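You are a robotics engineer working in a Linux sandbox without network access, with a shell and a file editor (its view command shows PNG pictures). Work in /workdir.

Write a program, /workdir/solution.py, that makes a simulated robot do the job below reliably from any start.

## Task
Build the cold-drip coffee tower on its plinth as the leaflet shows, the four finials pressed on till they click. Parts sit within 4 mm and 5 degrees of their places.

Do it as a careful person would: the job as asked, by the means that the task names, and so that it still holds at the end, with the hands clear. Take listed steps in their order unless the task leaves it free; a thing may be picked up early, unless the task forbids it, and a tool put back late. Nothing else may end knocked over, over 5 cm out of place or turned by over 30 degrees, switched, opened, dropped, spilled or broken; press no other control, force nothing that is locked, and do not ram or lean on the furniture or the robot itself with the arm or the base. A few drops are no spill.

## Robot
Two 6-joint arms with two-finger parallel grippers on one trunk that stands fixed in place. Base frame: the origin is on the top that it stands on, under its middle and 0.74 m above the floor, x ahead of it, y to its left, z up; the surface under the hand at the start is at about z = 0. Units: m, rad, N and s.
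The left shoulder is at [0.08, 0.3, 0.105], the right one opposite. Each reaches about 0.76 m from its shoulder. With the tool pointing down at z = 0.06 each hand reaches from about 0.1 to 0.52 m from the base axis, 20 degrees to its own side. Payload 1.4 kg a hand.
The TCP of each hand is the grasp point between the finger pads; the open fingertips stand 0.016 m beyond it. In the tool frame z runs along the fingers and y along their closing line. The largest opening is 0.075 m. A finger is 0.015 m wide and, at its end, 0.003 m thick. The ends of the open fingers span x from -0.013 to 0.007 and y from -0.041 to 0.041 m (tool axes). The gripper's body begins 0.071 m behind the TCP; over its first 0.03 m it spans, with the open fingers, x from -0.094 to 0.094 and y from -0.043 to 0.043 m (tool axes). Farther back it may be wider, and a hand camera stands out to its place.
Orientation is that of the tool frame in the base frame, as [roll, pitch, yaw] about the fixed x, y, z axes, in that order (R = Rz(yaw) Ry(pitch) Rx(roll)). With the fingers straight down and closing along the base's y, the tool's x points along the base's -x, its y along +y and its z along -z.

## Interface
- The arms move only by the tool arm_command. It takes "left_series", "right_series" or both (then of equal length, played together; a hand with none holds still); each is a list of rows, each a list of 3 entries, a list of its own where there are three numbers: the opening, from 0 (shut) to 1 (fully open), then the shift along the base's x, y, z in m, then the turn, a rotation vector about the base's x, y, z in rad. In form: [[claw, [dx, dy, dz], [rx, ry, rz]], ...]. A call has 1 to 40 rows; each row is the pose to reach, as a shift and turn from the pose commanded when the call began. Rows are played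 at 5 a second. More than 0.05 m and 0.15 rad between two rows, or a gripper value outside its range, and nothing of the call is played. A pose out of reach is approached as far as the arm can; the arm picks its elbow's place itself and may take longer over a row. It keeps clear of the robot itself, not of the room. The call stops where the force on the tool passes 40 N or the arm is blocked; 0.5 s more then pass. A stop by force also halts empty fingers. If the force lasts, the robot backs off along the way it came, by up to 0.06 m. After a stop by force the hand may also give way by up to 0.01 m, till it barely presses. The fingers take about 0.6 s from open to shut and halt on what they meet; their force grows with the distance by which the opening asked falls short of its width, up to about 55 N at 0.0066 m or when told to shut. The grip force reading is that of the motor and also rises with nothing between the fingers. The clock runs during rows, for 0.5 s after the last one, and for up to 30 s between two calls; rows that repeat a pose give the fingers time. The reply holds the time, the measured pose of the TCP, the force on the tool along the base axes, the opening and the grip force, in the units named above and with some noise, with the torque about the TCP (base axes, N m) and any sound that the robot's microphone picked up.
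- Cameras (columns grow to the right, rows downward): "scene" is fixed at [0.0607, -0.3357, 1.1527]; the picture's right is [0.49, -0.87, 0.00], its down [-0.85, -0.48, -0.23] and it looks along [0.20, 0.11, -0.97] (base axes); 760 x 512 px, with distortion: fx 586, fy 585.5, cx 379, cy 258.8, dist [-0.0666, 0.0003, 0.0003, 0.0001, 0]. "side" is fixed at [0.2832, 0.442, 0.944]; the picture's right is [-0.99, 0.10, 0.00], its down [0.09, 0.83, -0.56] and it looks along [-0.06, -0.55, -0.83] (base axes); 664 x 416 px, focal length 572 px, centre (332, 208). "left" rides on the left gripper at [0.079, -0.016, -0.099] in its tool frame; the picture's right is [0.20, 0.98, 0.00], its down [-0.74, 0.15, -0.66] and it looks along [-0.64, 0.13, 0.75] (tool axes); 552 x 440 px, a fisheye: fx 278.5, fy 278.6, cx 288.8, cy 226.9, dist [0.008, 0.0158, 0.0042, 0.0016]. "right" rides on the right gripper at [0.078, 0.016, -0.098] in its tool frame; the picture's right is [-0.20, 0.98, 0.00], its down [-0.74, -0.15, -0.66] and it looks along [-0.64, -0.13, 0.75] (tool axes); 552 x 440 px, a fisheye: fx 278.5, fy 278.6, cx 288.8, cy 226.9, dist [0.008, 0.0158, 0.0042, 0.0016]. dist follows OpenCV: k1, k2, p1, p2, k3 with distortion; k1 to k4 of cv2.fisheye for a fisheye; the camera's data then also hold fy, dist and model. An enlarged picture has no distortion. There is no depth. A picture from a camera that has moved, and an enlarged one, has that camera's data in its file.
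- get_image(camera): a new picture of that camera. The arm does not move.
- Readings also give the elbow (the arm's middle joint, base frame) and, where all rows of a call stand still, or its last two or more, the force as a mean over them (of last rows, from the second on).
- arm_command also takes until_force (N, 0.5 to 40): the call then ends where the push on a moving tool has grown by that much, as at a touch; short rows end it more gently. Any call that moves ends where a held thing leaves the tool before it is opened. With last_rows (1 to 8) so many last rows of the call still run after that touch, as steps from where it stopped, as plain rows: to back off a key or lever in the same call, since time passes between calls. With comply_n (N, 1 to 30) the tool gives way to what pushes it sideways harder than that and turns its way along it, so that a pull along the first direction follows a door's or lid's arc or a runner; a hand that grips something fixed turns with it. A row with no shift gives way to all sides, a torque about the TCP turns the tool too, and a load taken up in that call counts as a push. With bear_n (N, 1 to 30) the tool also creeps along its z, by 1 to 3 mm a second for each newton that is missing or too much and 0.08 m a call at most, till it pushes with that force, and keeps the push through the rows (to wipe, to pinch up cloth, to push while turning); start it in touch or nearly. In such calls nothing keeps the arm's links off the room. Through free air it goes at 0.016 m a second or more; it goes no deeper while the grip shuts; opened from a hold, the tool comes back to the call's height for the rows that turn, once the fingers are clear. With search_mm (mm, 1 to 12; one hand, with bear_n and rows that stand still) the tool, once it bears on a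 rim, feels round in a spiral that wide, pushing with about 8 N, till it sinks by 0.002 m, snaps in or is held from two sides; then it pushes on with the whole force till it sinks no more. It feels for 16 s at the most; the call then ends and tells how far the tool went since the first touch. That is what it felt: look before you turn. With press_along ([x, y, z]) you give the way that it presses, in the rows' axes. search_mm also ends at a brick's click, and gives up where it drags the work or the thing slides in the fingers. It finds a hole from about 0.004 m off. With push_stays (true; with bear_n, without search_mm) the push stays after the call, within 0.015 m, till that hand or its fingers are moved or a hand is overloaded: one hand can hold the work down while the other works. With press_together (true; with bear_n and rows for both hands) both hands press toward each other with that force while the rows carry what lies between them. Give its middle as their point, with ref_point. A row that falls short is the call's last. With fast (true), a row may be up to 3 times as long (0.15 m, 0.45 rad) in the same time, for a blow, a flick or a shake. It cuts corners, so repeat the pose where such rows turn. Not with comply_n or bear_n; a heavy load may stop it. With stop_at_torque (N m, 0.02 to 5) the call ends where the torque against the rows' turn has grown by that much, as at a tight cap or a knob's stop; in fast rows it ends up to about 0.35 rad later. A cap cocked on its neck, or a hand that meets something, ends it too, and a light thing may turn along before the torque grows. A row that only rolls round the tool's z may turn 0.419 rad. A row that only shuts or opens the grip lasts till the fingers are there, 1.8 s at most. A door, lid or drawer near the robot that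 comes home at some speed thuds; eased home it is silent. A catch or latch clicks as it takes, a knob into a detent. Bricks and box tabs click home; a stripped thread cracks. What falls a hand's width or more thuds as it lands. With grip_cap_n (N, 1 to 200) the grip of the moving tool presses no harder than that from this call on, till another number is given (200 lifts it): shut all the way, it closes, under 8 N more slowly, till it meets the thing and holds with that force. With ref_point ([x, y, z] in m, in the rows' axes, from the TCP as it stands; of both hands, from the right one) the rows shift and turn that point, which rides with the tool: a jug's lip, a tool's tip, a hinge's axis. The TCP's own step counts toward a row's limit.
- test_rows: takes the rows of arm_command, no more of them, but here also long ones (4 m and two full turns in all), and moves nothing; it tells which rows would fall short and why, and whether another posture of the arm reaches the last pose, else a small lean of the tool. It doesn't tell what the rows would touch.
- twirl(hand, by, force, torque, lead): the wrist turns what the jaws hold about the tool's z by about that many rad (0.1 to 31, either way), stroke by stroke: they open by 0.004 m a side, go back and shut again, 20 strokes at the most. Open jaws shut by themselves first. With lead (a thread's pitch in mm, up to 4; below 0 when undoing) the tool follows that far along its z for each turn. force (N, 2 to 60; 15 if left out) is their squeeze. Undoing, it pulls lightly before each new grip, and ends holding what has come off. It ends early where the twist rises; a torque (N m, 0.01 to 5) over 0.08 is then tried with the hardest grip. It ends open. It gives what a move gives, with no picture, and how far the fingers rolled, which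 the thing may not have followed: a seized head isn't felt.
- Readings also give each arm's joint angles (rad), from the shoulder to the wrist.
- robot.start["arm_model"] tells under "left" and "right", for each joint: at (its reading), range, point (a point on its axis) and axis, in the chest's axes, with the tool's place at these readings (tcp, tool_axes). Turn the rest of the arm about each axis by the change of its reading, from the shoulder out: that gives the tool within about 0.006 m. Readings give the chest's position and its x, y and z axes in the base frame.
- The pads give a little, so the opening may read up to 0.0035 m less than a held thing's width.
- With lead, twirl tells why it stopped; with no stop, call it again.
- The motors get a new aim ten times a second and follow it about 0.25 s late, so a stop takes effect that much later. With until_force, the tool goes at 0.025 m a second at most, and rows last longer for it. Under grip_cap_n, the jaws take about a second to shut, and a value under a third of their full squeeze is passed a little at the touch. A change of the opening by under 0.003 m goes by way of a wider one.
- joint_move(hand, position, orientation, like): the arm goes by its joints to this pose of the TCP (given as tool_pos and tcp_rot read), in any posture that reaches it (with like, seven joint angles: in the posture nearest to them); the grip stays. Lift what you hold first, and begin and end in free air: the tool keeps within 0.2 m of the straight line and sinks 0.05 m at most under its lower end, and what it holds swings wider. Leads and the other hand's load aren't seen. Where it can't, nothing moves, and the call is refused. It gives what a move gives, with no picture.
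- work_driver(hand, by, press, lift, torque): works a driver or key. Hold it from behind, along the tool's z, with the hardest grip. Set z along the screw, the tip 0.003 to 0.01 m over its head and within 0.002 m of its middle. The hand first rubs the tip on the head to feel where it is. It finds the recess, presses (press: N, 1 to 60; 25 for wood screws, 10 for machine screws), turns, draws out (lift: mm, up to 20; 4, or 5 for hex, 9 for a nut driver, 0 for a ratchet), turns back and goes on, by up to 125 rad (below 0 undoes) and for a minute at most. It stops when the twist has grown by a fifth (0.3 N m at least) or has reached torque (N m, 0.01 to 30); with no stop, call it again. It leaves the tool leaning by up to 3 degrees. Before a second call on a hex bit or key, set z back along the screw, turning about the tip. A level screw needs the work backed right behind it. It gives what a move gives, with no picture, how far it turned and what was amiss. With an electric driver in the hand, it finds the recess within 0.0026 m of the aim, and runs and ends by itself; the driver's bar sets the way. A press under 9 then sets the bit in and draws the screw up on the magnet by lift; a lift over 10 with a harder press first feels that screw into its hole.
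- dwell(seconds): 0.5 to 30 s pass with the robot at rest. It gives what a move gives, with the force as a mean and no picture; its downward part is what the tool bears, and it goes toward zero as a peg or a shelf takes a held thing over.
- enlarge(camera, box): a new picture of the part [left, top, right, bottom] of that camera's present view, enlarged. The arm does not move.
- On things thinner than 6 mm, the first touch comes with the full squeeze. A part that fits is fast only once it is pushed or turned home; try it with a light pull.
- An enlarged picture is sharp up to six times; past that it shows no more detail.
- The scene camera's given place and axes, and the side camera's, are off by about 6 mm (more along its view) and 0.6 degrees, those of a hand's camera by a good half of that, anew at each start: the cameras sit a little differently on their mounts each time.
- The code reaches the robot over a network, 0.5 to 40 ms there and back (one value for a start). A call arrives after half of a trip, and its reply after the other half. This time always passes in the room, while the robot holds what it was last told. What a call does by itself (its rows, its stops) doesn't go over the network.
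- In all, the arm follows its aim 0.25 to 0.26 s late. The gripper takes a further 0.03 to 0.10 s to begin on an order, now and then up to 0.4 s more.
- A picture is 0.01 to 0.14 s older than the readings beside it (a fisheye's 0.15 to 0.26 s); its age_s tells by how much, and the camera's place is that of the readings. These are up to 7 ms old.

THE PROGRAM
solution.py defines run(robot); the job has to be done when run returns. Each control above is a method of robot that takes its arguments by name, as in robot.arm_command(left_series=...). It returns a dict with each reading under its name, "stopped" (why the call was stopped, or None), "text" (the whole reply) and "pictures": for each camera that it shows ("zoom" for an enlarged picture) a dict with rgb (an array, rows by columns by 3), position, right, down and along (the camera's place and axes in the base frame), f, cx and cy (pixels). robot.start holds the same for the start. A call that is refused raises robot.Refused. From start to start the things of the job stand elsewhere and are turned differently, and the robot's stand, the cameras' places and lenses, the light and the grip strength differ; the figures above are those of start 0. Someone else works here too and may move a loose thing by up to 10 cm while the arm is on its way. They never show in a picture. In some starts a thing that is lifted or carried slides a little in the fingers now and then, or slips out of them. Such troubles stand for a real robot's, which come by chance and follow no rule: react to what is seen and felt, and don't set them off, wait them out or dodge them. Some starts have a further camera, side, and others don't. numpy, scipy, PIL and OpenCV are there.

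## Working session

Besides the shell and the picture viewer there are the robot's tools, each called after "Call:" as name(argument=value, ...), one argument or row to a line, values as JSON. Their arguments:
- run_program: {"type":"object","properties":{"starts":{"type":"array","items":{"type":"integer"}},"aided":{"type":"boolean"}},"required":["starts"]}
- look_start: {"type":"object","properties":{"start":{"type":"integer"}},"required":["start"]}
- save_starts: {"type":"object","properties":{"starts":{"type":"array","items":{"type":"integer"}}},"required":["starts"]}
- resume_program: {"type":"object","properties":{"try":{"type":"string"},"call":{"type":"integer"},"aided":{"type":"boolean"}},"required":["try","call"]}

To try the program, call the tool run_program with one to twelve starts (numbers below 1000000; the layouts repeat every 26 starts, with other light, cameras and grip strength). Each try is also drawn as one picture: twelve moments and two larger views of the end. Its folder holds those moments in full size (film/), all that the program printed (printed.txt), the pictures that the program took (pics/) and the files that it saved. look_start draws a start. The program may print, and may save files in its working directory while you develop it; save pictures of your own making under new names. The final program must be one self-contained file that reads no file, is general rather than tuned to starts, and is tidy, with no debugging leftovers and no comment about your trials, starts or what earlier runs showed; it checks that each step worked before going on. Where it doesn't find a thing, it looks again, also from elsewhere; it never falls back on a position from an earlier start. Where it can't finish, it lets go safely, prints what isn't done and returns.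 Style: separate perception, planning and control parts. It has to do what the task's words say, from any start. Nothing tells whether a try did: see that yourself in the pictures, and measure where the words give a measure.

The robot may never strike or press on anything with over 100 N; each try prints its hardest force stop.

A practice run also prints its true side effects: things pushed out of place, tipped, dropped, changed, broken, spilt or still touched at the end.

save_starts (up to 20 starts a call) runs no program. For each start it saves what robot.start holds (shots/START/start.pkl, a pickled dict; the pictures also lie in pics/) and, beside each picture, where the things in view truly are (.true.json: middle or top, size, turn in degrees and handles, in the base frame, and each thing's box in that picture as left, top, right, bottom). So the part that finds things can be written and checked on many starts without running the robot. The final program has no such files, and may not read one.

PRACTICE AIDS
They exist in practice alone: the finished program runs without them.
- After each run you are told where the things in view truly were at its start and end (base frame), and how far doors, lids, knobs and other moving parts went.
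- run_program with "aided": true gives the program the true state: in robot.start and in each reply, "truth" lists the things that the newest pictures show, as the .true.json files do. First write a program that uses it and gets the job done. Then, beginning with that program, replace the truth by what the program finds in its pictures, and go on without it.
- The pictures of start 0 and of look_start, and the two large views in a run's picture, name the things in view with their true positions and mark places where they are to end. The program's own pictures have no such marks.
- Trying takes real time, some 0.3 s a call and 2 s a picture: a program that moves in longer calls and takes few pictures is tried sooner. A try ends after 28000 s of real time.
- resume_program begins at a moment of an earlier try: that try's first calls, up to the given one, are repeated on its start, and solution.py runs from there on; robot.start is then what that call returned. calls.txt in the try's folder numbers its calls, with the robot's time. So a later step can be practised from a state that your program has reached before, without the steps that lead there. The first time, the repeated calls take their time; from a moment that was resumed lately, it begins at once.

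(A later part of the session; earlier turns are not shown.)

```bash
cd /workdir && cat src/70_hand.py
```

```text
# ---------------------------------------------------------------- control: what one hand can do

class Hand:
    """An arm with its camera: it travels, picks parts up and seats them, or parks and watches its mate do so."""
    GAP, BITE = 0.003, 0.008
    PECKS = np.array([(0, 0), (0, 0), (0, 0), (1.8, 0), (-1.8, 0), (0, 1.5), (0, -1.5), (3.6, 0), (-3.6, 0)]) / 1000
    RUN_UP = np.array([0, 0, 0.015, 0.02, 0, 0])

    def __init__(self, world, finder, name):
        self.world, self.finder, self.name, self.camera = world, finder, name, world.hands[name]
        self.arm, self.mate, self.grasp, self.barred = Arm(world.robot, self.camera), None, None, []
        self.calibrated, self.parking = False, folded(1.7 * SIDES[name])

    @property
    def load(self):
        return next((body for body in self.world.bodies if body.holder is self.camera), None)

    @property
    def in_tool(self):
        return self.camera.mount @ self.load.pose

    @property
    def parked(self):
        return np.abs(self.parking - self.arm.joints).max() < 0.05

    @property
    def onlookers(self):
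        return [self.mate.camera, *self.world.fixed[::-1]]

    def space(self, *skipped):
        mate = BASES[self.mate.name][0] @ spin(self.mate.parking[0]), PARKED_ARM
        return Space(self.name, self.world.obstacles(*skipped) + [mate], self.barred)

    def _go(self, posture):
        balls = hand_balls(self.name, max(self.camera.opening, self.arm.opening))
        if self.load:
            balls = np.r_[balls, load_balls(self.load.kind, self.in_tool)]
        path = plan_path(self.space(), self.arm.joints, posture, balls, self.arm.can_follow)
        if path is None:
            self.barred.append(posture)
            raise Mishap("there is no free path")
        self.arm.follow(path, 0.025 if self.load else 0.035)

    def travel(self, posture):
        if not np.all(np.isfinite(posture)):
            raise Mishap("a pose is out of reach")
        if not self.arm.aim_known:
            self._go(folded(self.arm.joints[0]))
            self.arm.restate_aim()
        if np.abs(posture - self.arm.joints).max() > 0.02:
            self._go(posture)

    def rise(self, height):
        self.arm.glide(shift(0, 0, height) @ self.camera.tool(), 0.004 if self.load else 0.006)

    def park(self, plinth):
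        """Gets out of the way, and finds how the camera then stands to the plinth."""
        if not self.parked:
            self.arm.opening = WIDEST
            self.travel(self.parking)
            self.camera.loosen(3.0, scale=4.0)
            for _ in range(2):
                self.world.look(self.camera, plinth)

    def calibrate(self, bodies):
        """Learns the arm's errors from its fingertips and from looks at the first thing that it can get near."""
        self.world.measure_fingers(self.camera)
        for body in bodies:
            postures = vantage_points(self.space(), apply(body.pose, body.kind.height / 2 * UP), 5)
            for posture in postures:
                if self.arm.can_follow([posture]):
                    self.travel(posture)
                    self.world.look(self.camera, body)
            if len(postures) > 2:
                break
        self.world.measure_fingers(self.camera)
        self.calibrated = True

    def admits(self, hold):
        """Whether the robot's own checks let the hand come down to a hold. If not, its posture is barred."""
        tool = hold.pose @ hold.grasp.pose
        above, goal = (self.camera.readings_for(shift(0, 0, z) @ tool) for z in (hold.rise, -0.003))
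        corners = [folded(self.arm.joints[0]), folded(goal[0]), above, goal, goal + self.RUN_UP]
        if self.arm.can_follow(corners, hold.grasp.opening):
            return True
        self.barred.append(joints_for(self.name, tool))
        note('  barred', self.name, goal.round(2))
        return False

    def settle(self, pose, point, play, weights, tries):
        """Brings the tool to a pose, till the weighted miss at a point (in the tool's frame) is within play."""
        bias = np.zeros(6)
        for attempt in range(tries + 1):
            now = self.camera.tool()
            step = np.r_[apply(pose, point) - apply(now, point), rotvec(pose[:3, :3] @ now[:3, :3].T)]
            note('   settle %.1f' % (1000 * np.linalg.norm(weights @ step)), (step * 1000).round(1))
            good = np.linalg.norm(weights @ step) < play * (1 + 0.08 * attempt)
            if good or attempt == tries or (bias := self.arm.trim(step, point, weights, bias)) is None:
                return

    def sight(self, body, slide):
        """Measures a loose part that may have been nudged or moved."""
        world, twist = self.world, 8 * (not body.kind.round)
        if body.peg is None:
            world.doubt(body, on_table(slide, twist * slide))
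        elif slide > 0.001 and not world.look(self.camera, rack := world.of_kind(RACK)[0]):
            if world.in_sight(self.camera, rack) and not world.look(self.camera, rack):
                self.finder.lose(rack)
                raise Mishap("the rack is not where it was")
        for upset in (0.005, 0.012) if body.peg is None else (0.002, 0.004):
            if world.look(self.camera, body, upset=on_table(upset, twist * upset)):
                return
        self.finder.lose(body)
        raise Mishap(f"the {body.kind.name} is not where it was")

    def pick(self, body, hold):
        kind, world, arm, self.grasp = body.kind, self.world, self.arm, hold.grasp
        likeness, hover = inverse(body.pose) @ hold.pose, hover_height(kind)

        def above(height):
            rot = aligning(hold.pose[:3, 2], body.pose[:3, 2]) @ hold.pose[:3, :3]
            return frame(rot if kind.round else (body.pose @ likeness)[:3, :3],
                         body.pose[:3, 3] + height * UP) @ self.grasp.pose

        arm.opening, arm.clicked = self.grasp.opening, False
        self.travel(self.camera.readings_for(above(hover + 0.006)))
        self.sight(body, 0.003)
        arm.glide(above(hover - 0.005))
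        self.sight(body, 0.0005)
        arm.glide(above(0.002))
        world.look(self.camera, body)
        arm.relax()
        self.settle(above(0), (0, 0, 0.01), 0.0015, np.diag([1, 1, 0.5, 0.03, 0.03, 0.005 if kind.round else 0.03]), 4)
        arm.set_opening(0, 6, grip_cap_n=kind.squeeze)
        note('  grip', kind.name, arm.width, arm.reply[self.name + '_finger_force'])
        if not self.grips():
            raise Mishap(f"the fingers missed the {kind.name}")
        world.take(body, self.camera)
        self.check_load([0.0005, 0.002, 0.0003], [0.02, 0.008, 0.03])
        arm.weight = kind.weight
        self.rise(2 * HOVER)
        self.check_load([0.0005, 0.0002, 0.0005], [0.004, 0.02, 0.004])

    def grips(self):
        return bool(self.arm.opening == 0 and -0.005 < self.arm.width - self.grasp.width < 0.003)

    def _slip(self, slides, twists):
        """Covariance of the held part's pose for slides along the tool's axes and twists about the pads."""
        axes = self.camera.mount[:3, :3].T
        lever = carried(self.load.pose[:3, 3] - apply(inverse(self.camera.mount), (0, 0, 0.005)))
        return lever @ block_diag(axes, axes) @ variances(slides, twists) @ block_diag(axes, axes).T @ lever.T

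    def check_load(self, slides, twists):
        """Measures the held part, which has settled in the fingers by about this much, or may have slid further."""
        self.world.doubt(self.load, self._slip(slides, twists))
        for slide in (0.003, 0.008) * self.grips():
            upset = self._slip([slide, 0.0007, slide], [0.015, 35 * slide, 0.015])
            if self.world.look(self.camera, self.load, upset=upset):
                return
        raise Mishap(f"the {self.load.kind.name} is not seen in the fingers")

    def carry_above(self, seat, rise):
        """Takes the held part to above a pose. Returns the turn about its own axis with which it will stand there."""
        kind, grasp = self.load.kind, replace(self.grasp, pose=inverse(self.in_tool))
        for _ in range(8):
            score, pose = best_stance(self.space(), kind, seat, grasp, rise)
            if score > 0 and self.admits(Hold(score, None, grasp, pose, rise)):
                self.travel(self.camera.readings_for(shift(0, 0, rise) @ pose @ grasp.pose))
                self.check_load([0.0002] * 3, [0.002, 0.005, 0.002])
                return inverse(seat) @ pose
        raise Mishap(f"the {kind.name} sits in the fingers so that it cannot be put there")

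    def align(self, step, by_own_camera=True):
        """Measures the held part and its seat together. The hand's own camera is weak in depth; a second one helps."""
        guides, ray = [guide.body for guide in step.guides], unit(self.load.pose[:3, 3])
        for group in (guides[:1], guides[1:]) * by_own_camera:
            self.world.look(self.camera, *group)
        depth = block_diag(np.outer(ray, ray) * 0.003 ** 2, np.zeros((3, 3)))
        seen = self.world.compare(self.onlookers, self.load, guides, depth)
        note('  second view', seen)

    def height_over(self, step):
        """How far the highest point of the held part's foot is above its seat."""
        foot = np.c_[PINS, [0] * 4] / 1000 if self.load.kind is SHELF else np.zeros((1, 3))
        return apply(self.camera.tool() @ self.in_tool, foot)[:, 2].max() - step.seat()[2, 3]

    def enter(self, step, pose):
        """Lowers the held part into the mouth of its fit, which it meets with the tool at this pose."""
        arm, point = self.arm, self.in_tool[:3, 3]
        rates = arm.sinking_rates(point)
        weights = np.diag([1, 1, 0.4, 0.03, 0.03, 0.005 if step.kind.round else 0.055])
        weights[:2, 2] = arm.slopes(point)[:2] @ rates
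        arm.relax()
        self.settle(self.camera.tool(self.camera.readings_for(pose) - self.GAP * rates), point, step.play, weights, 8)
        gap = apply(self.camera.tool(), point)[2] - apply(pose, point)[2]
        note_truth('  before', self, step)
        arm.advance(rates * (gap + self.BITE), 8)
        note('  entered %.1f' % (1000 * (self.height_over(step) - step.depth)), (step_between(self.camera.tool() @ self.in_tool, pose @ self.in_tool) * 1000).round(1))
        return self.height_over(step) < max(step.depth - 0.55 * self.BITE, 0.0035)

    def sink(self, step, above):
        """Lowers the held part down its fit, stage by stage while it follows. Returns whether it is seen to be home."""
        height = self.height_over(step)
        for level in np.linspace(height, -0.002, int(max(height, 0) / 0.012) + 2)[1:]:
            self.arm.glide(above(level), 0.003)
            note('  down', (step_between(self.camera.tool() @ self.in_tool, above(0) @ self.in_tool) * 1000).round(1), self.arm.reply[self.name + '_force'])
            if self.height_over(step) > level + 0.007:
                return False
        if step.kind is FINIAL:
            self.press_home()
        if not self.arm.clicked:
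            self.arm.relax()
            self.camera.loosen(0.8)
            self.check_load([0.0003] * 3, [0.004, 0.01, 0.004])
            self.world.look(self.camera, step.guides[0].body)
            self.align(step, by_own_camera=False)
        note('  home? %.1f' % (1000 * self.height_over(step)), self.arm.clicked)
        return self.height_over(step) < (0.0015 if step.kind is FINIAL else 0.0035)

    def press_home(self):
        """Presses the held part down, harder and harder, till it clicks."""
        arm, point, force = self.arm, self.in_tool[:3, 3], 0
        arm.relax()
        posture = arm.joints
        while not arm.clicked and force < 18:
            arm.push(posture, point, force + 6, force)
            force += 6
        if force:
            arm.push(posture, point, 0, force)

    def place(self, step):
        """Sets the held part on its seat. After a miss it measures again, and then tries spots round the seat."""
        likeness = self.carry_above(step.seat(), step.rise + HOVER)
        ahead = unit((self.world.placing(self.load)[0] - self.camera.locate()[0])[:3, 3] * [1, 1, 0])
        aside = np.zeros(3)

        def above(height):
            return frame(pos=aside + height * UP) @ step.seat() @ likeness @ inverse(self.in_tool)

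        if step.rise > step.depth + HOVER:
            self.align(step)
            self.arm.glide(above(step.rise + self.GAP), 0.004)
        else:
            self.world.look(self.camera, step.guides[0].body)
        for attempt, (along, across) in enumerate(self.PECKS):
            aside = along * ahead + across * np.cross(UP, ahead)
            self.arm.glide(above(step.depth + self.GAP + 0.001), 0.004)
            self.check_load([0.0003] * 3, [0.003, 0.01, 0.003])
            self.align(step)
            self.arm.clicked = False
            if self.enter(step, above(step.depth)) and self.sink(step, above) or self.fastened():
                return
            for guide in step.supports:
                self.world.doubt(guide.body, standing(0.0004) * (guide.kind is not PLINTH))
        self.arm.glide(above(step.rise + HOVER), 0.004)
        raise Mishap(f"the {step.kind.name} does not go in")

    def fastened(self):
        return self.arm.clicked and self.load.kind is FINIAL

    def put_down(self, spot):
        """Sets the held part on the table and lets go of it."""
        body, likeness = self.load, self.carry_above(spot, 2 * HOVER)
        for height, pace in ((0.004, 0.004), (-0.003, 0.002)):
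            self.arm.glide(shift(0, 0, height) @ spot @ likeness @ inverse(self.in_tool), pace)
        self.let_go()
        body.pose = frame(aligning(body.pose[:3, 2], UP) @ body.pose[:3, :3], body.pose[:3, 3] * [1, 1, 0])
        self.world.doubt(body, on_table(0.002, 0.03 * (not body.kind.round)))

    def let_go(self):
        body, arm = self.load, self.arm
        arm.weight = 0.0
        arm.relax()
        self.world.leave(body)
        arm.set_opening(min(self.grasp.width + 0.012, self.grasp.opening), 4)
        self.rise(hover_height(body.kind))

    def recover(self):
        """After a mishap, gets clear of whatever the hand is near, and writes off a part that it no longer holds."""
        if self.load and self.fastened():
            return
        self.arm.set_opening(self.arm.opening, 4)
        if self.load and not self.grips():
            note('  LOST', self.load.kind.name, self.arm.width, self.camera.tool()[:3, 3].round(3))
            self.finder.lose(self.load)
            self.arm.weight = 0.0
        if not self.load and self.arm.opening == 0:
            self.arm.set_opening(self.grasp.opening, 4)
        if self.space().clearance(self.arm.joints[None], hand_balls(self.name, self.arm.opening))[0] < 0.02 or self.load:
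            self.rise(0.04)
```

```bash
cd /workdir && cat src/60_arm.py src/80_job.py
```

```text
# ---------------------------------------------------------------- control: moving one arm

class Mishap(Exception):
    """Something went wrong that a fresh look and another try may put right."""


class Arm:
    """Drives one arm through postures, aiming ahead of each soft joint by as much as friction and load hold it back."""
    STIFFNESS = np.array([80.0, 80, 80, 10, 10, 10])
    FRICTION = np.array([0.004, 0.005, 0.004, 0.009, 0.009, 0.008])
    FRICTION_BY_LOAD = np.array([0, 0.0012, 0.0013, 0.004, 0, 0])
    SCATTER = np.array([0.002, 0.003, 0.003, 0.003, 0.0025, 0.003])

    def __init__(self, robot, camera):
        self.robot, self.camera, self.hand = robot, camera, camera.name
        self.reply, self.aim, self.aim_known = robot.start, told_pose(robot.start, self.hand), False
        self.opening, self.weight, self.clicked = WIDEST, 0.0, False

    @property
    def joints(self):
        return self.camera.joints

    @property
    def width(self):
        return self.reply[self.hand + "_grip_width"]

    def friction(self, posture):
        return self.FRICTION + self.FRICTION_BY_LOAD * np.abs(gravity_torques(link_frames(self.hand, posture)))

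    def slopes(self, point):
        """The step of a point, given in the tool's frame, for a unit turn of each joint."""
        frames = link_frames(self.hand, self.joints)
        return joint_slopes(frames, apply(frames[6], point))

    def _series(self, poses, opening):
        steps = [step_between(self.aim, pose) for pose in poses]
        return {self.hand + "_series": [[float(opening / WIDEST), s[:3].tolist(), s[3:].tolist()] for s in steps]}

    def _take_in(self, reply, aim):
        """Keeps a reply's readings, and raises a mishap if the call did not get to its aim."""
        reached = told_pose(reply, self.hand)
        fell_short = any("out of reach" in key for key in reply)
        self.reply, self.aim = reply, reached if reply["stopped"] or fell_short else aim
        self.clicked |= any(sound in str(reply.get("heard")) for sound in ("snap", "click"))
        self.camera.track(joints_for(self.hand, reached), self.width)
        if reply.get("heard"): note('  heard', reply['heard'])
        if reply["stopped"] or fell_short:
            self.aim_known = False
            raise Mishap(reply["stopped"] or "the arm fell short of its aim")

    def command(self, postures, **options):
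        """Plays aims for the joints, one to a row."""
        frames = link_frames(self.hand, postures[-1])
        aims = postures + self.weight * joint_slopes(frames, frames[6, :3, 3])[2] / self.STIFFNESS
        poses = tool_pose(self.hand, np.clip(aims, LOWER + 0.005, UPPER - 0.005))
        for first in range(0, len(poses), 40):
            rows = poses[first:first + 40]
            try:
                reply = self.robot.arm_command(**self._series(rows, self.opening), **options)
            except self.robot.Refused as refusal:
                raise Mishap(str(refusal)) from refusal
            self._take_in(reply, rows[-1])

    def restate_aim(self):
        """In free air, gives the arm its present pose as an absolute aim, for later rows to count from."""
        pose = tool_pose(self.hand, self.joints)
        try:
            reply = self.robot.joint_move(hand=self.hand, position=pose[:3, 3].tolist(),
                                          orientation=Rotation.from_matrix(pose[:3, :3]).as_euler("xyz").tolist(),
                                          like=list(self.reply[self.hand + "_joint angles"]))
        except self.robot.Refused:
            return
        self._take_in(reply, pose)
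        self.aim_known = True

    def can_follow(self, corners, opening=None):
        """Whether the robot's own checks let the arm pass through these postures."""
        if not np.all(np.isfinite(corners)) or joint_margin(np.array(corners)).min() < 0:
            return False
        lines = [np.linspace(a, b, min(int(np.abs(b - a).max() / 0.15), 9) + 2)[1:]
                 for a, b in itertools.pairwise([self.joints, *corners])]
        poses = tool_pose(self.hand, np.concatenate(lines)[-40:])
        try:
            reply = self.robot.test_rows(**self._series(poses, self.opening if opening is None else opening))
        except self.robot.Refused:
            return True
        if "fall short" in reply["text"]: note('  test', reply["text"][:200])
        return "fall short" not in reply["text"]

    def follow(self, corners, pace):
        """Goes through the corner postures on straight lines, by about pace a row."""
        aims, last = [], self.joints
        for corner in corners:
            if np.abs(corner - last).max() > 1e-6:
                line = postures_between(self.hand, last, corner, pace)
                ahead = self.friction(corner) * np.clip((corner - last) / 0.004, -1, 1)
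                eased = [(2 * last + line[0]) / 3, *line[:-1], (2 * corner + np.r_[[last], line][-2]) / 3, corner]
                aims += [posture + ahead for posture in eased]
                last = corner
        if aims:
            self.command(np.array(aims + aims[-1:]))

    def glide(self, pose, pace=0.006):
        """Takes the tool on a straight line to a true pose."""
        start = self.camera.tool()
        step = step_between(start, pose)
        count = int(max(np.linalg.norm(step[:3]), np.linalg.norm(step[3:]) / 4) / pace) + 2
        line = np.array([self.camera.readings_for(moved(start, step * (k + 1) / count)) for k in range(count)])
        if not np.all(np.isfinite(line)):
            raise Mishap("a pose is out of reach")
        speeds = np.diff(np.r_[[self.joints], line], axis=0) * count
        aims = line + self.friction(line[-1]) * np.clip(speeds / 0.004, -1, 1)
        self.command(np.r_[aims, aims[-1:]])

    def trim(self, step, point, weights, bias):
        """A small step of a point on the hand, by those joints whose scatter spoils it least.

        bias is added to the joints' aims. Returns the bias for a further step, or None if no joint can help.
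        """
        slopes, options = weights @ self.slopes(point), []
        for used in itertools.product((0, 1), repeat=6):
            part = slopes * used
            change = np.linalg.solve(part.T @ part + 1e-4 * np.eye(6), part.T @ (weights @ step))
            options.append((np.sum((weights @ step - part @ change) ** 2) + np.sum((part * self.SCATTER) ** 2)
                            + 1e-4 * change @ change + 1e-9 * sum(used), change))
        change = min(options, key=lambda option: option[0])[1]
        if not change.any():
            return None
        lift = self.slopes(point)[2]
        way = np.where((np.abs(change) < 0.008) & (np.abs(lift) > 0.1), -np.sign(lift), np.sign(change)) * (change != 0)
        goal, friction = self.joints + change, self.friction(self.joints)
        start = goal - way * np.maximum(change * way, 0.014)
        back = start - way * friction * (np.abs(start - self.joints) > 1e-6)
        ramp = np.linspace(start, goal, 4)[[1, 2, 3, 3, 3]] + 1.1 * way * friction
        self.command(np.r_[[back, back], ramp, [goal]] + bias)
        short = goal - self.joints
        return np.clip(bias + short - np.clip(short, -0.004, 0.004), -0.02, 0.02)

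    def sinking_rates(self, point):
        """Joint rates that lower a point on the hand, by as few joints as keep its way near plumb."""
        slopes = self.slopes(point)[:3]
        for used in ([1], [2], [1, 2]):
            rates = np.zeros(6)
            rates[used] = np.linalg.lstsq(slopes[:, used], -UP, rcond=None)[0]
            way = slopes @ rates
            if np.hypot(*way[:2]) < -0.3 * way[2]:
                break
        return rates / -way[2]

    def advance(self, change, rows):
        """Turns some joints by a little, while friction keeps the others where they are."""
        line = np.linspace(self.joints, self.joints + change, rows + 1) + self.friction(self.joints) * np.sign(change)
        self.command(np.r_[line[1:], line[-1:]])

    def push(self, posture, point, force, before=0.0):
        """Bears down through a point on the hand that is held up, without leaving the posture."""
        give = -self.slopes(point)[2] / self.STIFFNESS
        self.command(posture + np.outer(np.linspace(before, force, 7)[[1, 2, 3, 4, 5, 6, 6]], give))

    def relax(self):
        """Takes the push out of the joints."""
        self.command(np.array([self.joints] * 2))

    def set_opening(self, opening, rows, **options):
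        self.opening = float(np.clip(opening, 0, WIDEST))
        self.command(np.array([self.joints] * rows), **options)
# ---------------------------------------------------------------- the job

class Stuck(Exception):
    """The job cannot go on."""


class Builder:
    """Works through the leaflet, and puts right what goes wrong on the way."""
    STANCES = np.array([(1.7, -0.35, 1.35, 1.45), (0, -0.35, 1.35, 1.45), (2.4, 0.3, 0.5, 1.45), (0.9, -0.35, 1.35, 1.45)])
    ATTEMPTS = 8

    def __init__(self, robot):
        self.world = World(robot)
        self.finder = Finder(self.world)
        self.hands = {name: Hand(self.world, self.finder, name) for name in SIDES}
        self.hands["left"].mate, self.hands["right"].mate = self.hands["right"], self.hands["left"]
        self.steps = leaflet_steps()

    @property
    def plinth(self):
        return self.steps[0].body

    def survey(self, least_stances=1):
        """Looks for whatever is missing, with the arms in one stance after another."""
        for least_quality in (0.72, 0.62):
            for count, stance in enumerate(self.STANCES):
                if count >= least_stances and not self.finder.missing():
                    return
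                for hand in self.hands.values():
                    with suppress(Mishap):
                        hand.travel(np.r_[stance * [SIDES[hand.name], 1, 1, 1], 0, 0])
                self.finder.scan(self.world.fixed[0], least_quality)
                note('survey', stance[0], {k.name: n for k, n in self.finder.missing().items()})
            least_stances = 0

    def begin(self):
        """Finds the kit, and where each hand is to park: facing the plinth, unless that is too near."""
        for hand in self.hands.values():
            hand.arm.follow([folded(0)], 0.035)
            hand.arm.restate_aim()
        self.survey(2)
        if not self.world.of_kind(PLINTH):
            raise Stuck("the plinth was not found")
        self.steps[0].body = self.world.of_kind(PLINTH)[0]
        for hand in self.hands.values():
            x, y, _ = self.plinth.pose[:3, 3] - shoulder(hand.name)
            if np.hypot(x, y) > 0.28:
                hand.parking = folded(np.arctan2(y, x))

    def loose(self, kind):
        return [body for body in self.world.of_kind(kind) if not body.seated]

    def spots_for(self, body):
        return free_spots(body.kind, self.finder.bare, self.world.obstacles(body))

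    def choose(self, step):
        """The part to take for a step, and the transfer to make with it."""
        loose = self.loose(step.kind)
        if not loose:
            raise Stuck(f"no {step.kind.name} was found")
        for indirect in (False, True):
            options = []
            for body in loose:
                spots = self.spots_for(body) if indirect and step.kind is not NEEDLE else []
                spaces = [hand.space(body) for hand in self.hands.values()]
                if transfer := plan_transfer(spaces, step.kind, body.pose, step.seat(), step.rise + HOVER, spots):
                    options.append((transfer.score * (0.85 if self.hands[transfer.source.space.hand].parked else 1),
                                    body, transfer))
            best = max(options, key=lambda option: option[0], default=None)
            if best and (indirect or best[0] > 0.2):
                return best[1:]
        raise Stuck(f"there is no way to take a {step.kind.name} to its seat")

    def fetch(self, step):
        """Picks up a part for a step. Returns the hand that holds it, or None if it had to be put down on the way."""
        self.finder.take_stock(self.world.fixed[0])
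        if self.finder.stale or not self.loose(step.kind):
            self.survey()
        for _ in range(12):
            body, transfer = self.choose(step)
            hand = self.hands[transfer.source.space.hand]
            hand.mate.park(self.plinth)
            if not hand.calibrated:
                hand.calibrate([self.plinth, *self.world.of_kind(RACK), body])
            if hand.admits(transfer.source) and hand.admits(transfer.target):
                break
        else:
            raise Stuck(f"the arms cannot get to the {step.kind.name}")
        note('STEP', step.kind.name, hand.name, round(transfer.score, 2), round(np.degrees(np.pi - lean_of(transfer.source.grasp.pose))), transfer.source.grasp.width, transfer.direct or transfer.target.pose[:2, 3])
        hand.pick(body, transfer.source)
        if transfer.direct:
            return hand
        hand.put_down(transfer.target.pose)
        return None

    def holder(self):
        return next((hand for hand in self.hands.values() if hand.load), None)

    def mount(self, step):
        hand = self.holder() or self.fetch(step)
        if hand:
            body = hand.load
            if not hand.fastened():
                hand.place(step)
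            fastened = hand.fastened()
            hand.let_go()
            self.verify(hand, step, body, fastened)

    def verify(self, hand, step, body, fastened):
        """Checks that the part that was let go of stands on its seat."""
        world, guides, twist = self.world, [guide.body for guide in step.guides], 0.02 * (not step.kind.round)
        world.doubt(body, variances([0.0012] * 3, [0.02, 0.02, twist]))
        for guide in step.supports:
            world.doubt(guide.body, standing(0.0004) * (guide.kind is not PLINTH))
        world.look(hand.camera, guides[0])
        upset = variances([0.003] * 3, [0.05, 0.05, 2 * twist])
        seen = [bool(world.look(hand.camera, body, upset=upset)), world.compare(hand.onlookers, body, guides)]
        seat = step.seat()
        miss = body.pose[:3, 3] - seat[:3, 3]
        note('  placed', seen, (miss * 1000).round(1), round(np.degrees(lean_of(body.pose)), 1))
        if not fastened and not any(seen):
            self.finder.lose(body)
            raise Mishap(f"the {step.kind.name} is not seen on its seat")
        if not fastened and (np.hypot(*miss[:2]) > 0.0045 or miss[2] > 0.003 or lean_of(body.pose) > 0.085):
            raise Mishap(f"the {step.kind.name} is not home")
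        pose = frame(rot_z(yaw_of(body.pose)), seat[:3, 3])
        world.rest_on(body, step.supports[0].body, pose, standing(step.play) + variances([0] * 5, twist / 2))
        world.look(hand.camera, body)
        body.seated, step.body = True, body

    def set_aside(self, hand):
        """Puts the held part down where it stands safely: the needle in its cup, the others on the table."""
        body = hand.load
        if body.kind is NEEDLE:
            rack = Step(RACK, [], (0, 0, 0), 0, 0, 0, [], self.world.of_kind(RACK)[0])
            hand.place(Step(NEEDLE, [rack], ON_RACK[-1][1][:3, 3] * 1000, 13, 13, 0.7, [rack]))
            hand.let_go()
            body.peg = ON_RACK[-1][1]
            return self.world.rest_on(body, rack.body, rack.body.pose @ body.peg, standing(0.001))
        option = [(hand.space(), replace(hand.grasp, pose=inverse(hand.in_tool)))]
        holds = [hold for spot in self.spots_for(body) for hold in holds_at(body.kind, spot, 2 * HOVER, option)]
        if not holds:
            raise Mishap(f"there is no room to put the {body.kind.name} down")
        hand.put_down(max(holds, key=lambda hold: hold.score).pose)

    def recover(self, regrasp):
        for hand in self.hands.values():
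            with suppress(Mishap):
                hand.recover()
        if regrasp and (hand := self.holder()) and not hand.fastened():
            with suppress(Mishap):
                self.set_aside(hand)

    def build(self):
        for step in self.steps[1:]:
            note_state(self)
            for hand in self.hands.values():
                hand.barred = []
            for attempt in range(self.ATTEMPTS):
                try:
                    if not step.body:
                        self.mount(step)
                except Mishap as mishap:
                    note('MISHAP', mishap)
                    self.recover(regrasp=attempt % 2 == 1)
            if not step.body:
                raise Stuck(f"the {step.kind.name} could not be seated")

    def finish(self):
        """Leaves the hands empty and clear."""
        if self.holder():
            self.recover(regrasp=True)
        for hand in self.hands.values():
            with suppress(Mishap):
                if hand.load:
                    hand.let_go()
                hand.travel(folded(1.7 * SIDES[hand.name]))
```

```bash
cd /workdir && ls -la --time-style=full-iso runs/014_start*/notes.txt | awk '{print $7,$9}'; for s in 27 31; do head -12 runs/014_start$s/notes.txt | cut -c1-260; done; for s in 28 30; do grep -v "see \|settle" runs/014_start$s/notes.txt | tail -42 | cut -c1-230; done
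```

```text
15:10:46.818809809 runs/014_start26/notes.txt
15:35:39.266269205 runs/014_start27/notes.txt
14:47:53.396729298 runs/014_start28/notes.txt
14:37:46.135134072 runs/014_start29/notes.txt
14:50:57.225462327 runs/014_start30/notes.txt
15:39:12.700647008 runs/014_start31/notes.txt
15:41:51.718776172 runs/014_start32/notes.txt
17:01:14.848777420 runs/014_start33/notes.txt
15:35:06.543007820 runs/014_start34/notes.txt
15:16:04.361967851 runs/014_start35/notes.txt
15:11:02.107376284 runs/014_start36/notes.txt
15:13:28.350194899 runs/014_start37/notes.txt
27 survey 1.7 {'drip filter': 1}
36 survey 0.0 {'drip filter': 1}
42 survey 2.4 {}
44   test left hand would fall short: row 10 (row 10: joint 4 at its end (1 is at the shoulder); short by 0.057 m and 5.707 rad; another posture of the arm reaches the last pose)
45   test left hand would fall short: row 10 (row 10: joint 4 at its end (1 is at the shoulder); short by 0.057 m and 5.707 rad; another posture of the arm reaches the last pose)
46   test left hand would fall short: row 10 (row 10: joint 4 at its end (1 is at the shoulder); short by 0.057 m and 5.707 rad; another posture of the arm reaches the last pose)
47   test left hand would fall short: row 11 (row 11: joint 4 at its end (1 is at the shoulder); short by 0.057 m and 5.725 rad; another posture of the arm reaches the last pose)
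48   test left hand would fall short: row 10 (row 10: joint 4 at its end (1 is at the shoulder); short by 0.057 m and 5.777 rad; another posture of the arm reaches the last pose)
49   test left hand would fall short: row 10 (row 10: joint 4 at its end (1 is at the shoulder); short by 0.059 m and 5.742 rad; another posture of the arm reaches the last pose)
50   test left hand would fall short: row 10 (row 10: joint 4 at its end (1 is at the shoulder); short by 0.06 m and 5.725 rad; another posture of the arm reaches the last pose)
51   test left hand would fall short: row 10 (row 10: joint 4 at its end (1 is at the shoulder); short by 0.062 m and 5.707 rad; another posture of the arm reaches the last pose)
52   test left hand would fall short: row 16 (row 16: joint 4 at its end (1 is at the shoulder); short by 0.049 m and 5.742 rad; another posture of the arm reaches the last pose)
27 survey 1.7 {'finial': 2}
38 survey 0.0 {'finial': 1}
44 survey 2.4 {}
46   test left hand would fall short: row 9 (row 9: joint 4 at its end (1 is at the shoulder); short by 0.065 m and 5.637 rad; another posture of the arm reaches the last pose)
47   test left hand would fall short: row 9 (row 9: joint 4 at its end (1 is at the shoulder); short by 0.065 m and 5.637 rad; another posture of the arm reaches the last pose)
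48   test left hand would fall short: row 9 (row 9: joint 4 at its end (1 is at the shoulder); short by 0.065 m and 5.637 rad; another posture of the arm reaches the last pose)
49   test left hand would fall short: row 10 (row 10: joint 4 at its end (1 is at the shoulder); short by 0.063 m and 5.69 rad; another posture of the arm reaches the last pose)
50   test left hand would fall short: row 9 (row 9: joint 4 at its end (1 is at the shoulder); short by 0.066 m and 5.69 rad; another posture of the arm reaches the last pose)
51   test left hand would fall short: row 9 (row 9: joint 4 at its end (1 is at the shoulder); short by 0.068 m and 5.655 rad; another posture of the arm reaches the last pose)
52   test left hand would fall short: row 9 (row 9: joint 4 at its end (1 is at the shoulder); short by 0.069 m and 5.637 rad; another posture of the arm reaches the last pose)
53   test left hand would fall short: row 9 (row 9: joint 4 at its end (1 is at the shoulder); short by 0.071 m and 5.637 rad; another posture of the arm reaches the last pose)
54   test left hand would fall short: row 14 (row 14: joint 4 at its end (1 is at the shoulder); short by 0.052 m and 5.725 rad; another posture of the arm reaches the last pose)
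549   down [-1.  -0.2  0.2 -2.7  2.2 -5.4] [-0.2, 0.4, 2.3]
553   second view True
553   home? 0.3 False
559   placed [True, True] [0.4 0.3 0.6] 0.2
562   test right hand would fall short: row 20 (row 20: the arm would meet the robot's body; short by 0.009 m and 5.777 rad; another posture of the arm reaches the last pose)
562   barred right [ 2.27 -0.12  2.49  0.96  0.23 -0.84]
563   test right hand would fall short: row 21 (row 21: the arm would meet the robot's body; short by 0.009 m and 5.725 rad; no clear posture reaches the last pose from here; it does with the tool turned by [0.0
563   barred right [ 2.15 -0.27  2.54  0.93  0.11 -0.99]
564   test right hand would fall short: row 22 (row 22: the arm would meet the robot's body; short by 0.007 m and 0.017 rad; no clear posture reaches the last pose from here; it does with the tool turned by [0.0
564   barred right [ 1.99 -0.39  2.57  0.92 -0.04 -1.16]
565   test right hand would fall short: row 23 (row 23: the arm would meet the robot's body; short by 0.009 m and 0.035 rad; no clear posture reaches the last pose from here; it does with the tool turned by [-0.
565   barred right [ 1.83 -0.46  2.58  0.94 -0.17 -1.32]
566   test right hand would fall short: row 18 (row 18: the arm would meet the robot's body; short by 0.01 m and 0.035 rad; no clear posture reaches the last pose from here; it does with the tool turned by [-0.2
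566   barred right [ 1.18 -0.36  2.6   0.94 -0.2   1.17]
567   test right hand would fall short: row 21 (row 21: the arm would meet the robot's body; short by 0.008 m and 0.035 rad; no clear posture reaches the last pose from here; it does with the tool turned by [-0.
567   barred right [ 1.38 -0.45  2.6   0.95 -0.04  1.37]
568   test right hand would fall short: row 23 (row 23: the arm would meet the robot's body; short by 0.006 m and 0.017 rad; no clear posture reaches the last pose from here; it does with the tool turned by [-0.
568   barred right [ 1.55 -0.47  2.59  0.98  0.1   1.55]
569   test right hand would fall short: row 23 (row 23: the arm would meet the robot's body; short by 0.011 m and 0.035 rad; no clear posture reaches the last pose from here; it does with the tool turned by [-0.
569   barred right [ 1.65 -0.48  2.59  0.97 -0.31 -1.49]
570   test right hand would fall short: row 15, 16 (row 15: the arm would meet the robot's body; short by 0.006 m and 0.0 rad; no clear posture reaches the last pose from here; it does with the tool turned by [-
570   barred right [ 1.02 -0.22  2.58  0.94 -0.33  0.98]
571   test right hand would fall short: row 22 (row 22: the arm would meet the robot's body; short by 0.007 m and 0.017 rad; no clear posture reaches the last pose from here; it does with the tool turned by [0.0
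571   barred right [ 2.24 -0.94  2.81  0.71  0.35  0.57]
572   test right hand would fall short: row 24 (row 24: the arm would meet the robot's body; short by 0.008 m and 0.035 rad; no clear posture reaches the last pose from here; it does with the tool turned by [-0.
572   barred right [ 1.73 -0.44  2.57  1.03  0.24  1.74]
573   test right hand would fall short: row 22 (row 22: the arm would meet the robot's body; short by 0.011 m and 0.035 rad; no clear posture reaches the last pose from here; it does with the tool turned by [-0.
573   barred right [ 1.47 -0.45  2.58  1.01 -0.45 -1.69]
573 Traceback (most recent call last):
  File "solution.py", line 2222, in run
    b.build()
    ~~~~~~~^^
  File "solution.py", line 2085, in build
    self.mount(step)
    ~~~~~~~~~~^^^^^^
  File "solution.py", line 2023, in mount
    hand = self.holder() or self.fetch(step)
                            ~~~~~~~~~~^^^^^^
  File "solution.py", line 2011, in fetch
    raise Stuck(f"the arms cannot get to the {step.kind.name}")
<run_path>.Stuck: the arms cannot get to the shelf

504 STEP brass post right 1.03 30 0.014 True
514   grip brass post 0.0125 56.0
527   second view True
529   before belief-truth held [-2.8 -0.9  0.3] support [-3.6 -1.4  0.2]
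530   entered -6.8 [ -0.4  -0.6   6.8  16.5 -30.9  -2.1]
531   down [-0.9 -1.  -0.9 -7.9  8.5  3.4] [0.9, 0.2, 4.9]
535   second view True
535   home? 1.0 False
541   placed [True, True] [0.  0.8 1.1] 0.4
545 STEP brass post right 0.98 36 0.014 True
556   grip brass post 0.0125 56.0
569   second view True
571   before belief-truth held [-3.2 -0.6  0. ] support [-3.7 -1.1  0.5]
572   entered -6.9 [ -0.1   0.    6.9  29.4 -30.  -12.2]
573   down [-1.6 -1.1 -0.6 -6.7  9.   1. ] [0.3, 0.6, 3.0]
577   second view True
577   home? 0.9 False
583   placed [True, True] [-0.5  0.5  0.9] 0.5
589 STEP shelf left 0.21 8 0.053 [0.42  0.175]
593 MISHAP the shelf is not where it was
604 survey 1.7 {'shelf': 1}
612 survey 0.0 {'shelf': 1}
620 survey 2.4 {'shelf': 1}
628 survey 0.9 {'shelf': 1}
636 survey 1.7 {}
636 Traceback (most recent call last):
  File "solution.py", line 2222, in run
    b.build()
    ~~~~~~~^^
  File "solution.py", line 2085, in build
    self.mount(step)
    ~~~~~~~~~~^^^^^^
  File "solution.py", line 2023, in mount
    hand = self.holder() or self.fetch(step)
                            ~~~~~~~~~~^^^^^^
  File "solution.py", line 2003, in fetch
    body, transfer = self.choose(step)
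                     ~~~~~~~~~~~^^^^^^
  File "solution.py", line 1995, in choose
    raise Stuck(f"there is no way to take a {step.kind.name} to its seat")
<run_path>.Stuck: there is no way to take a shelf to its seat
```

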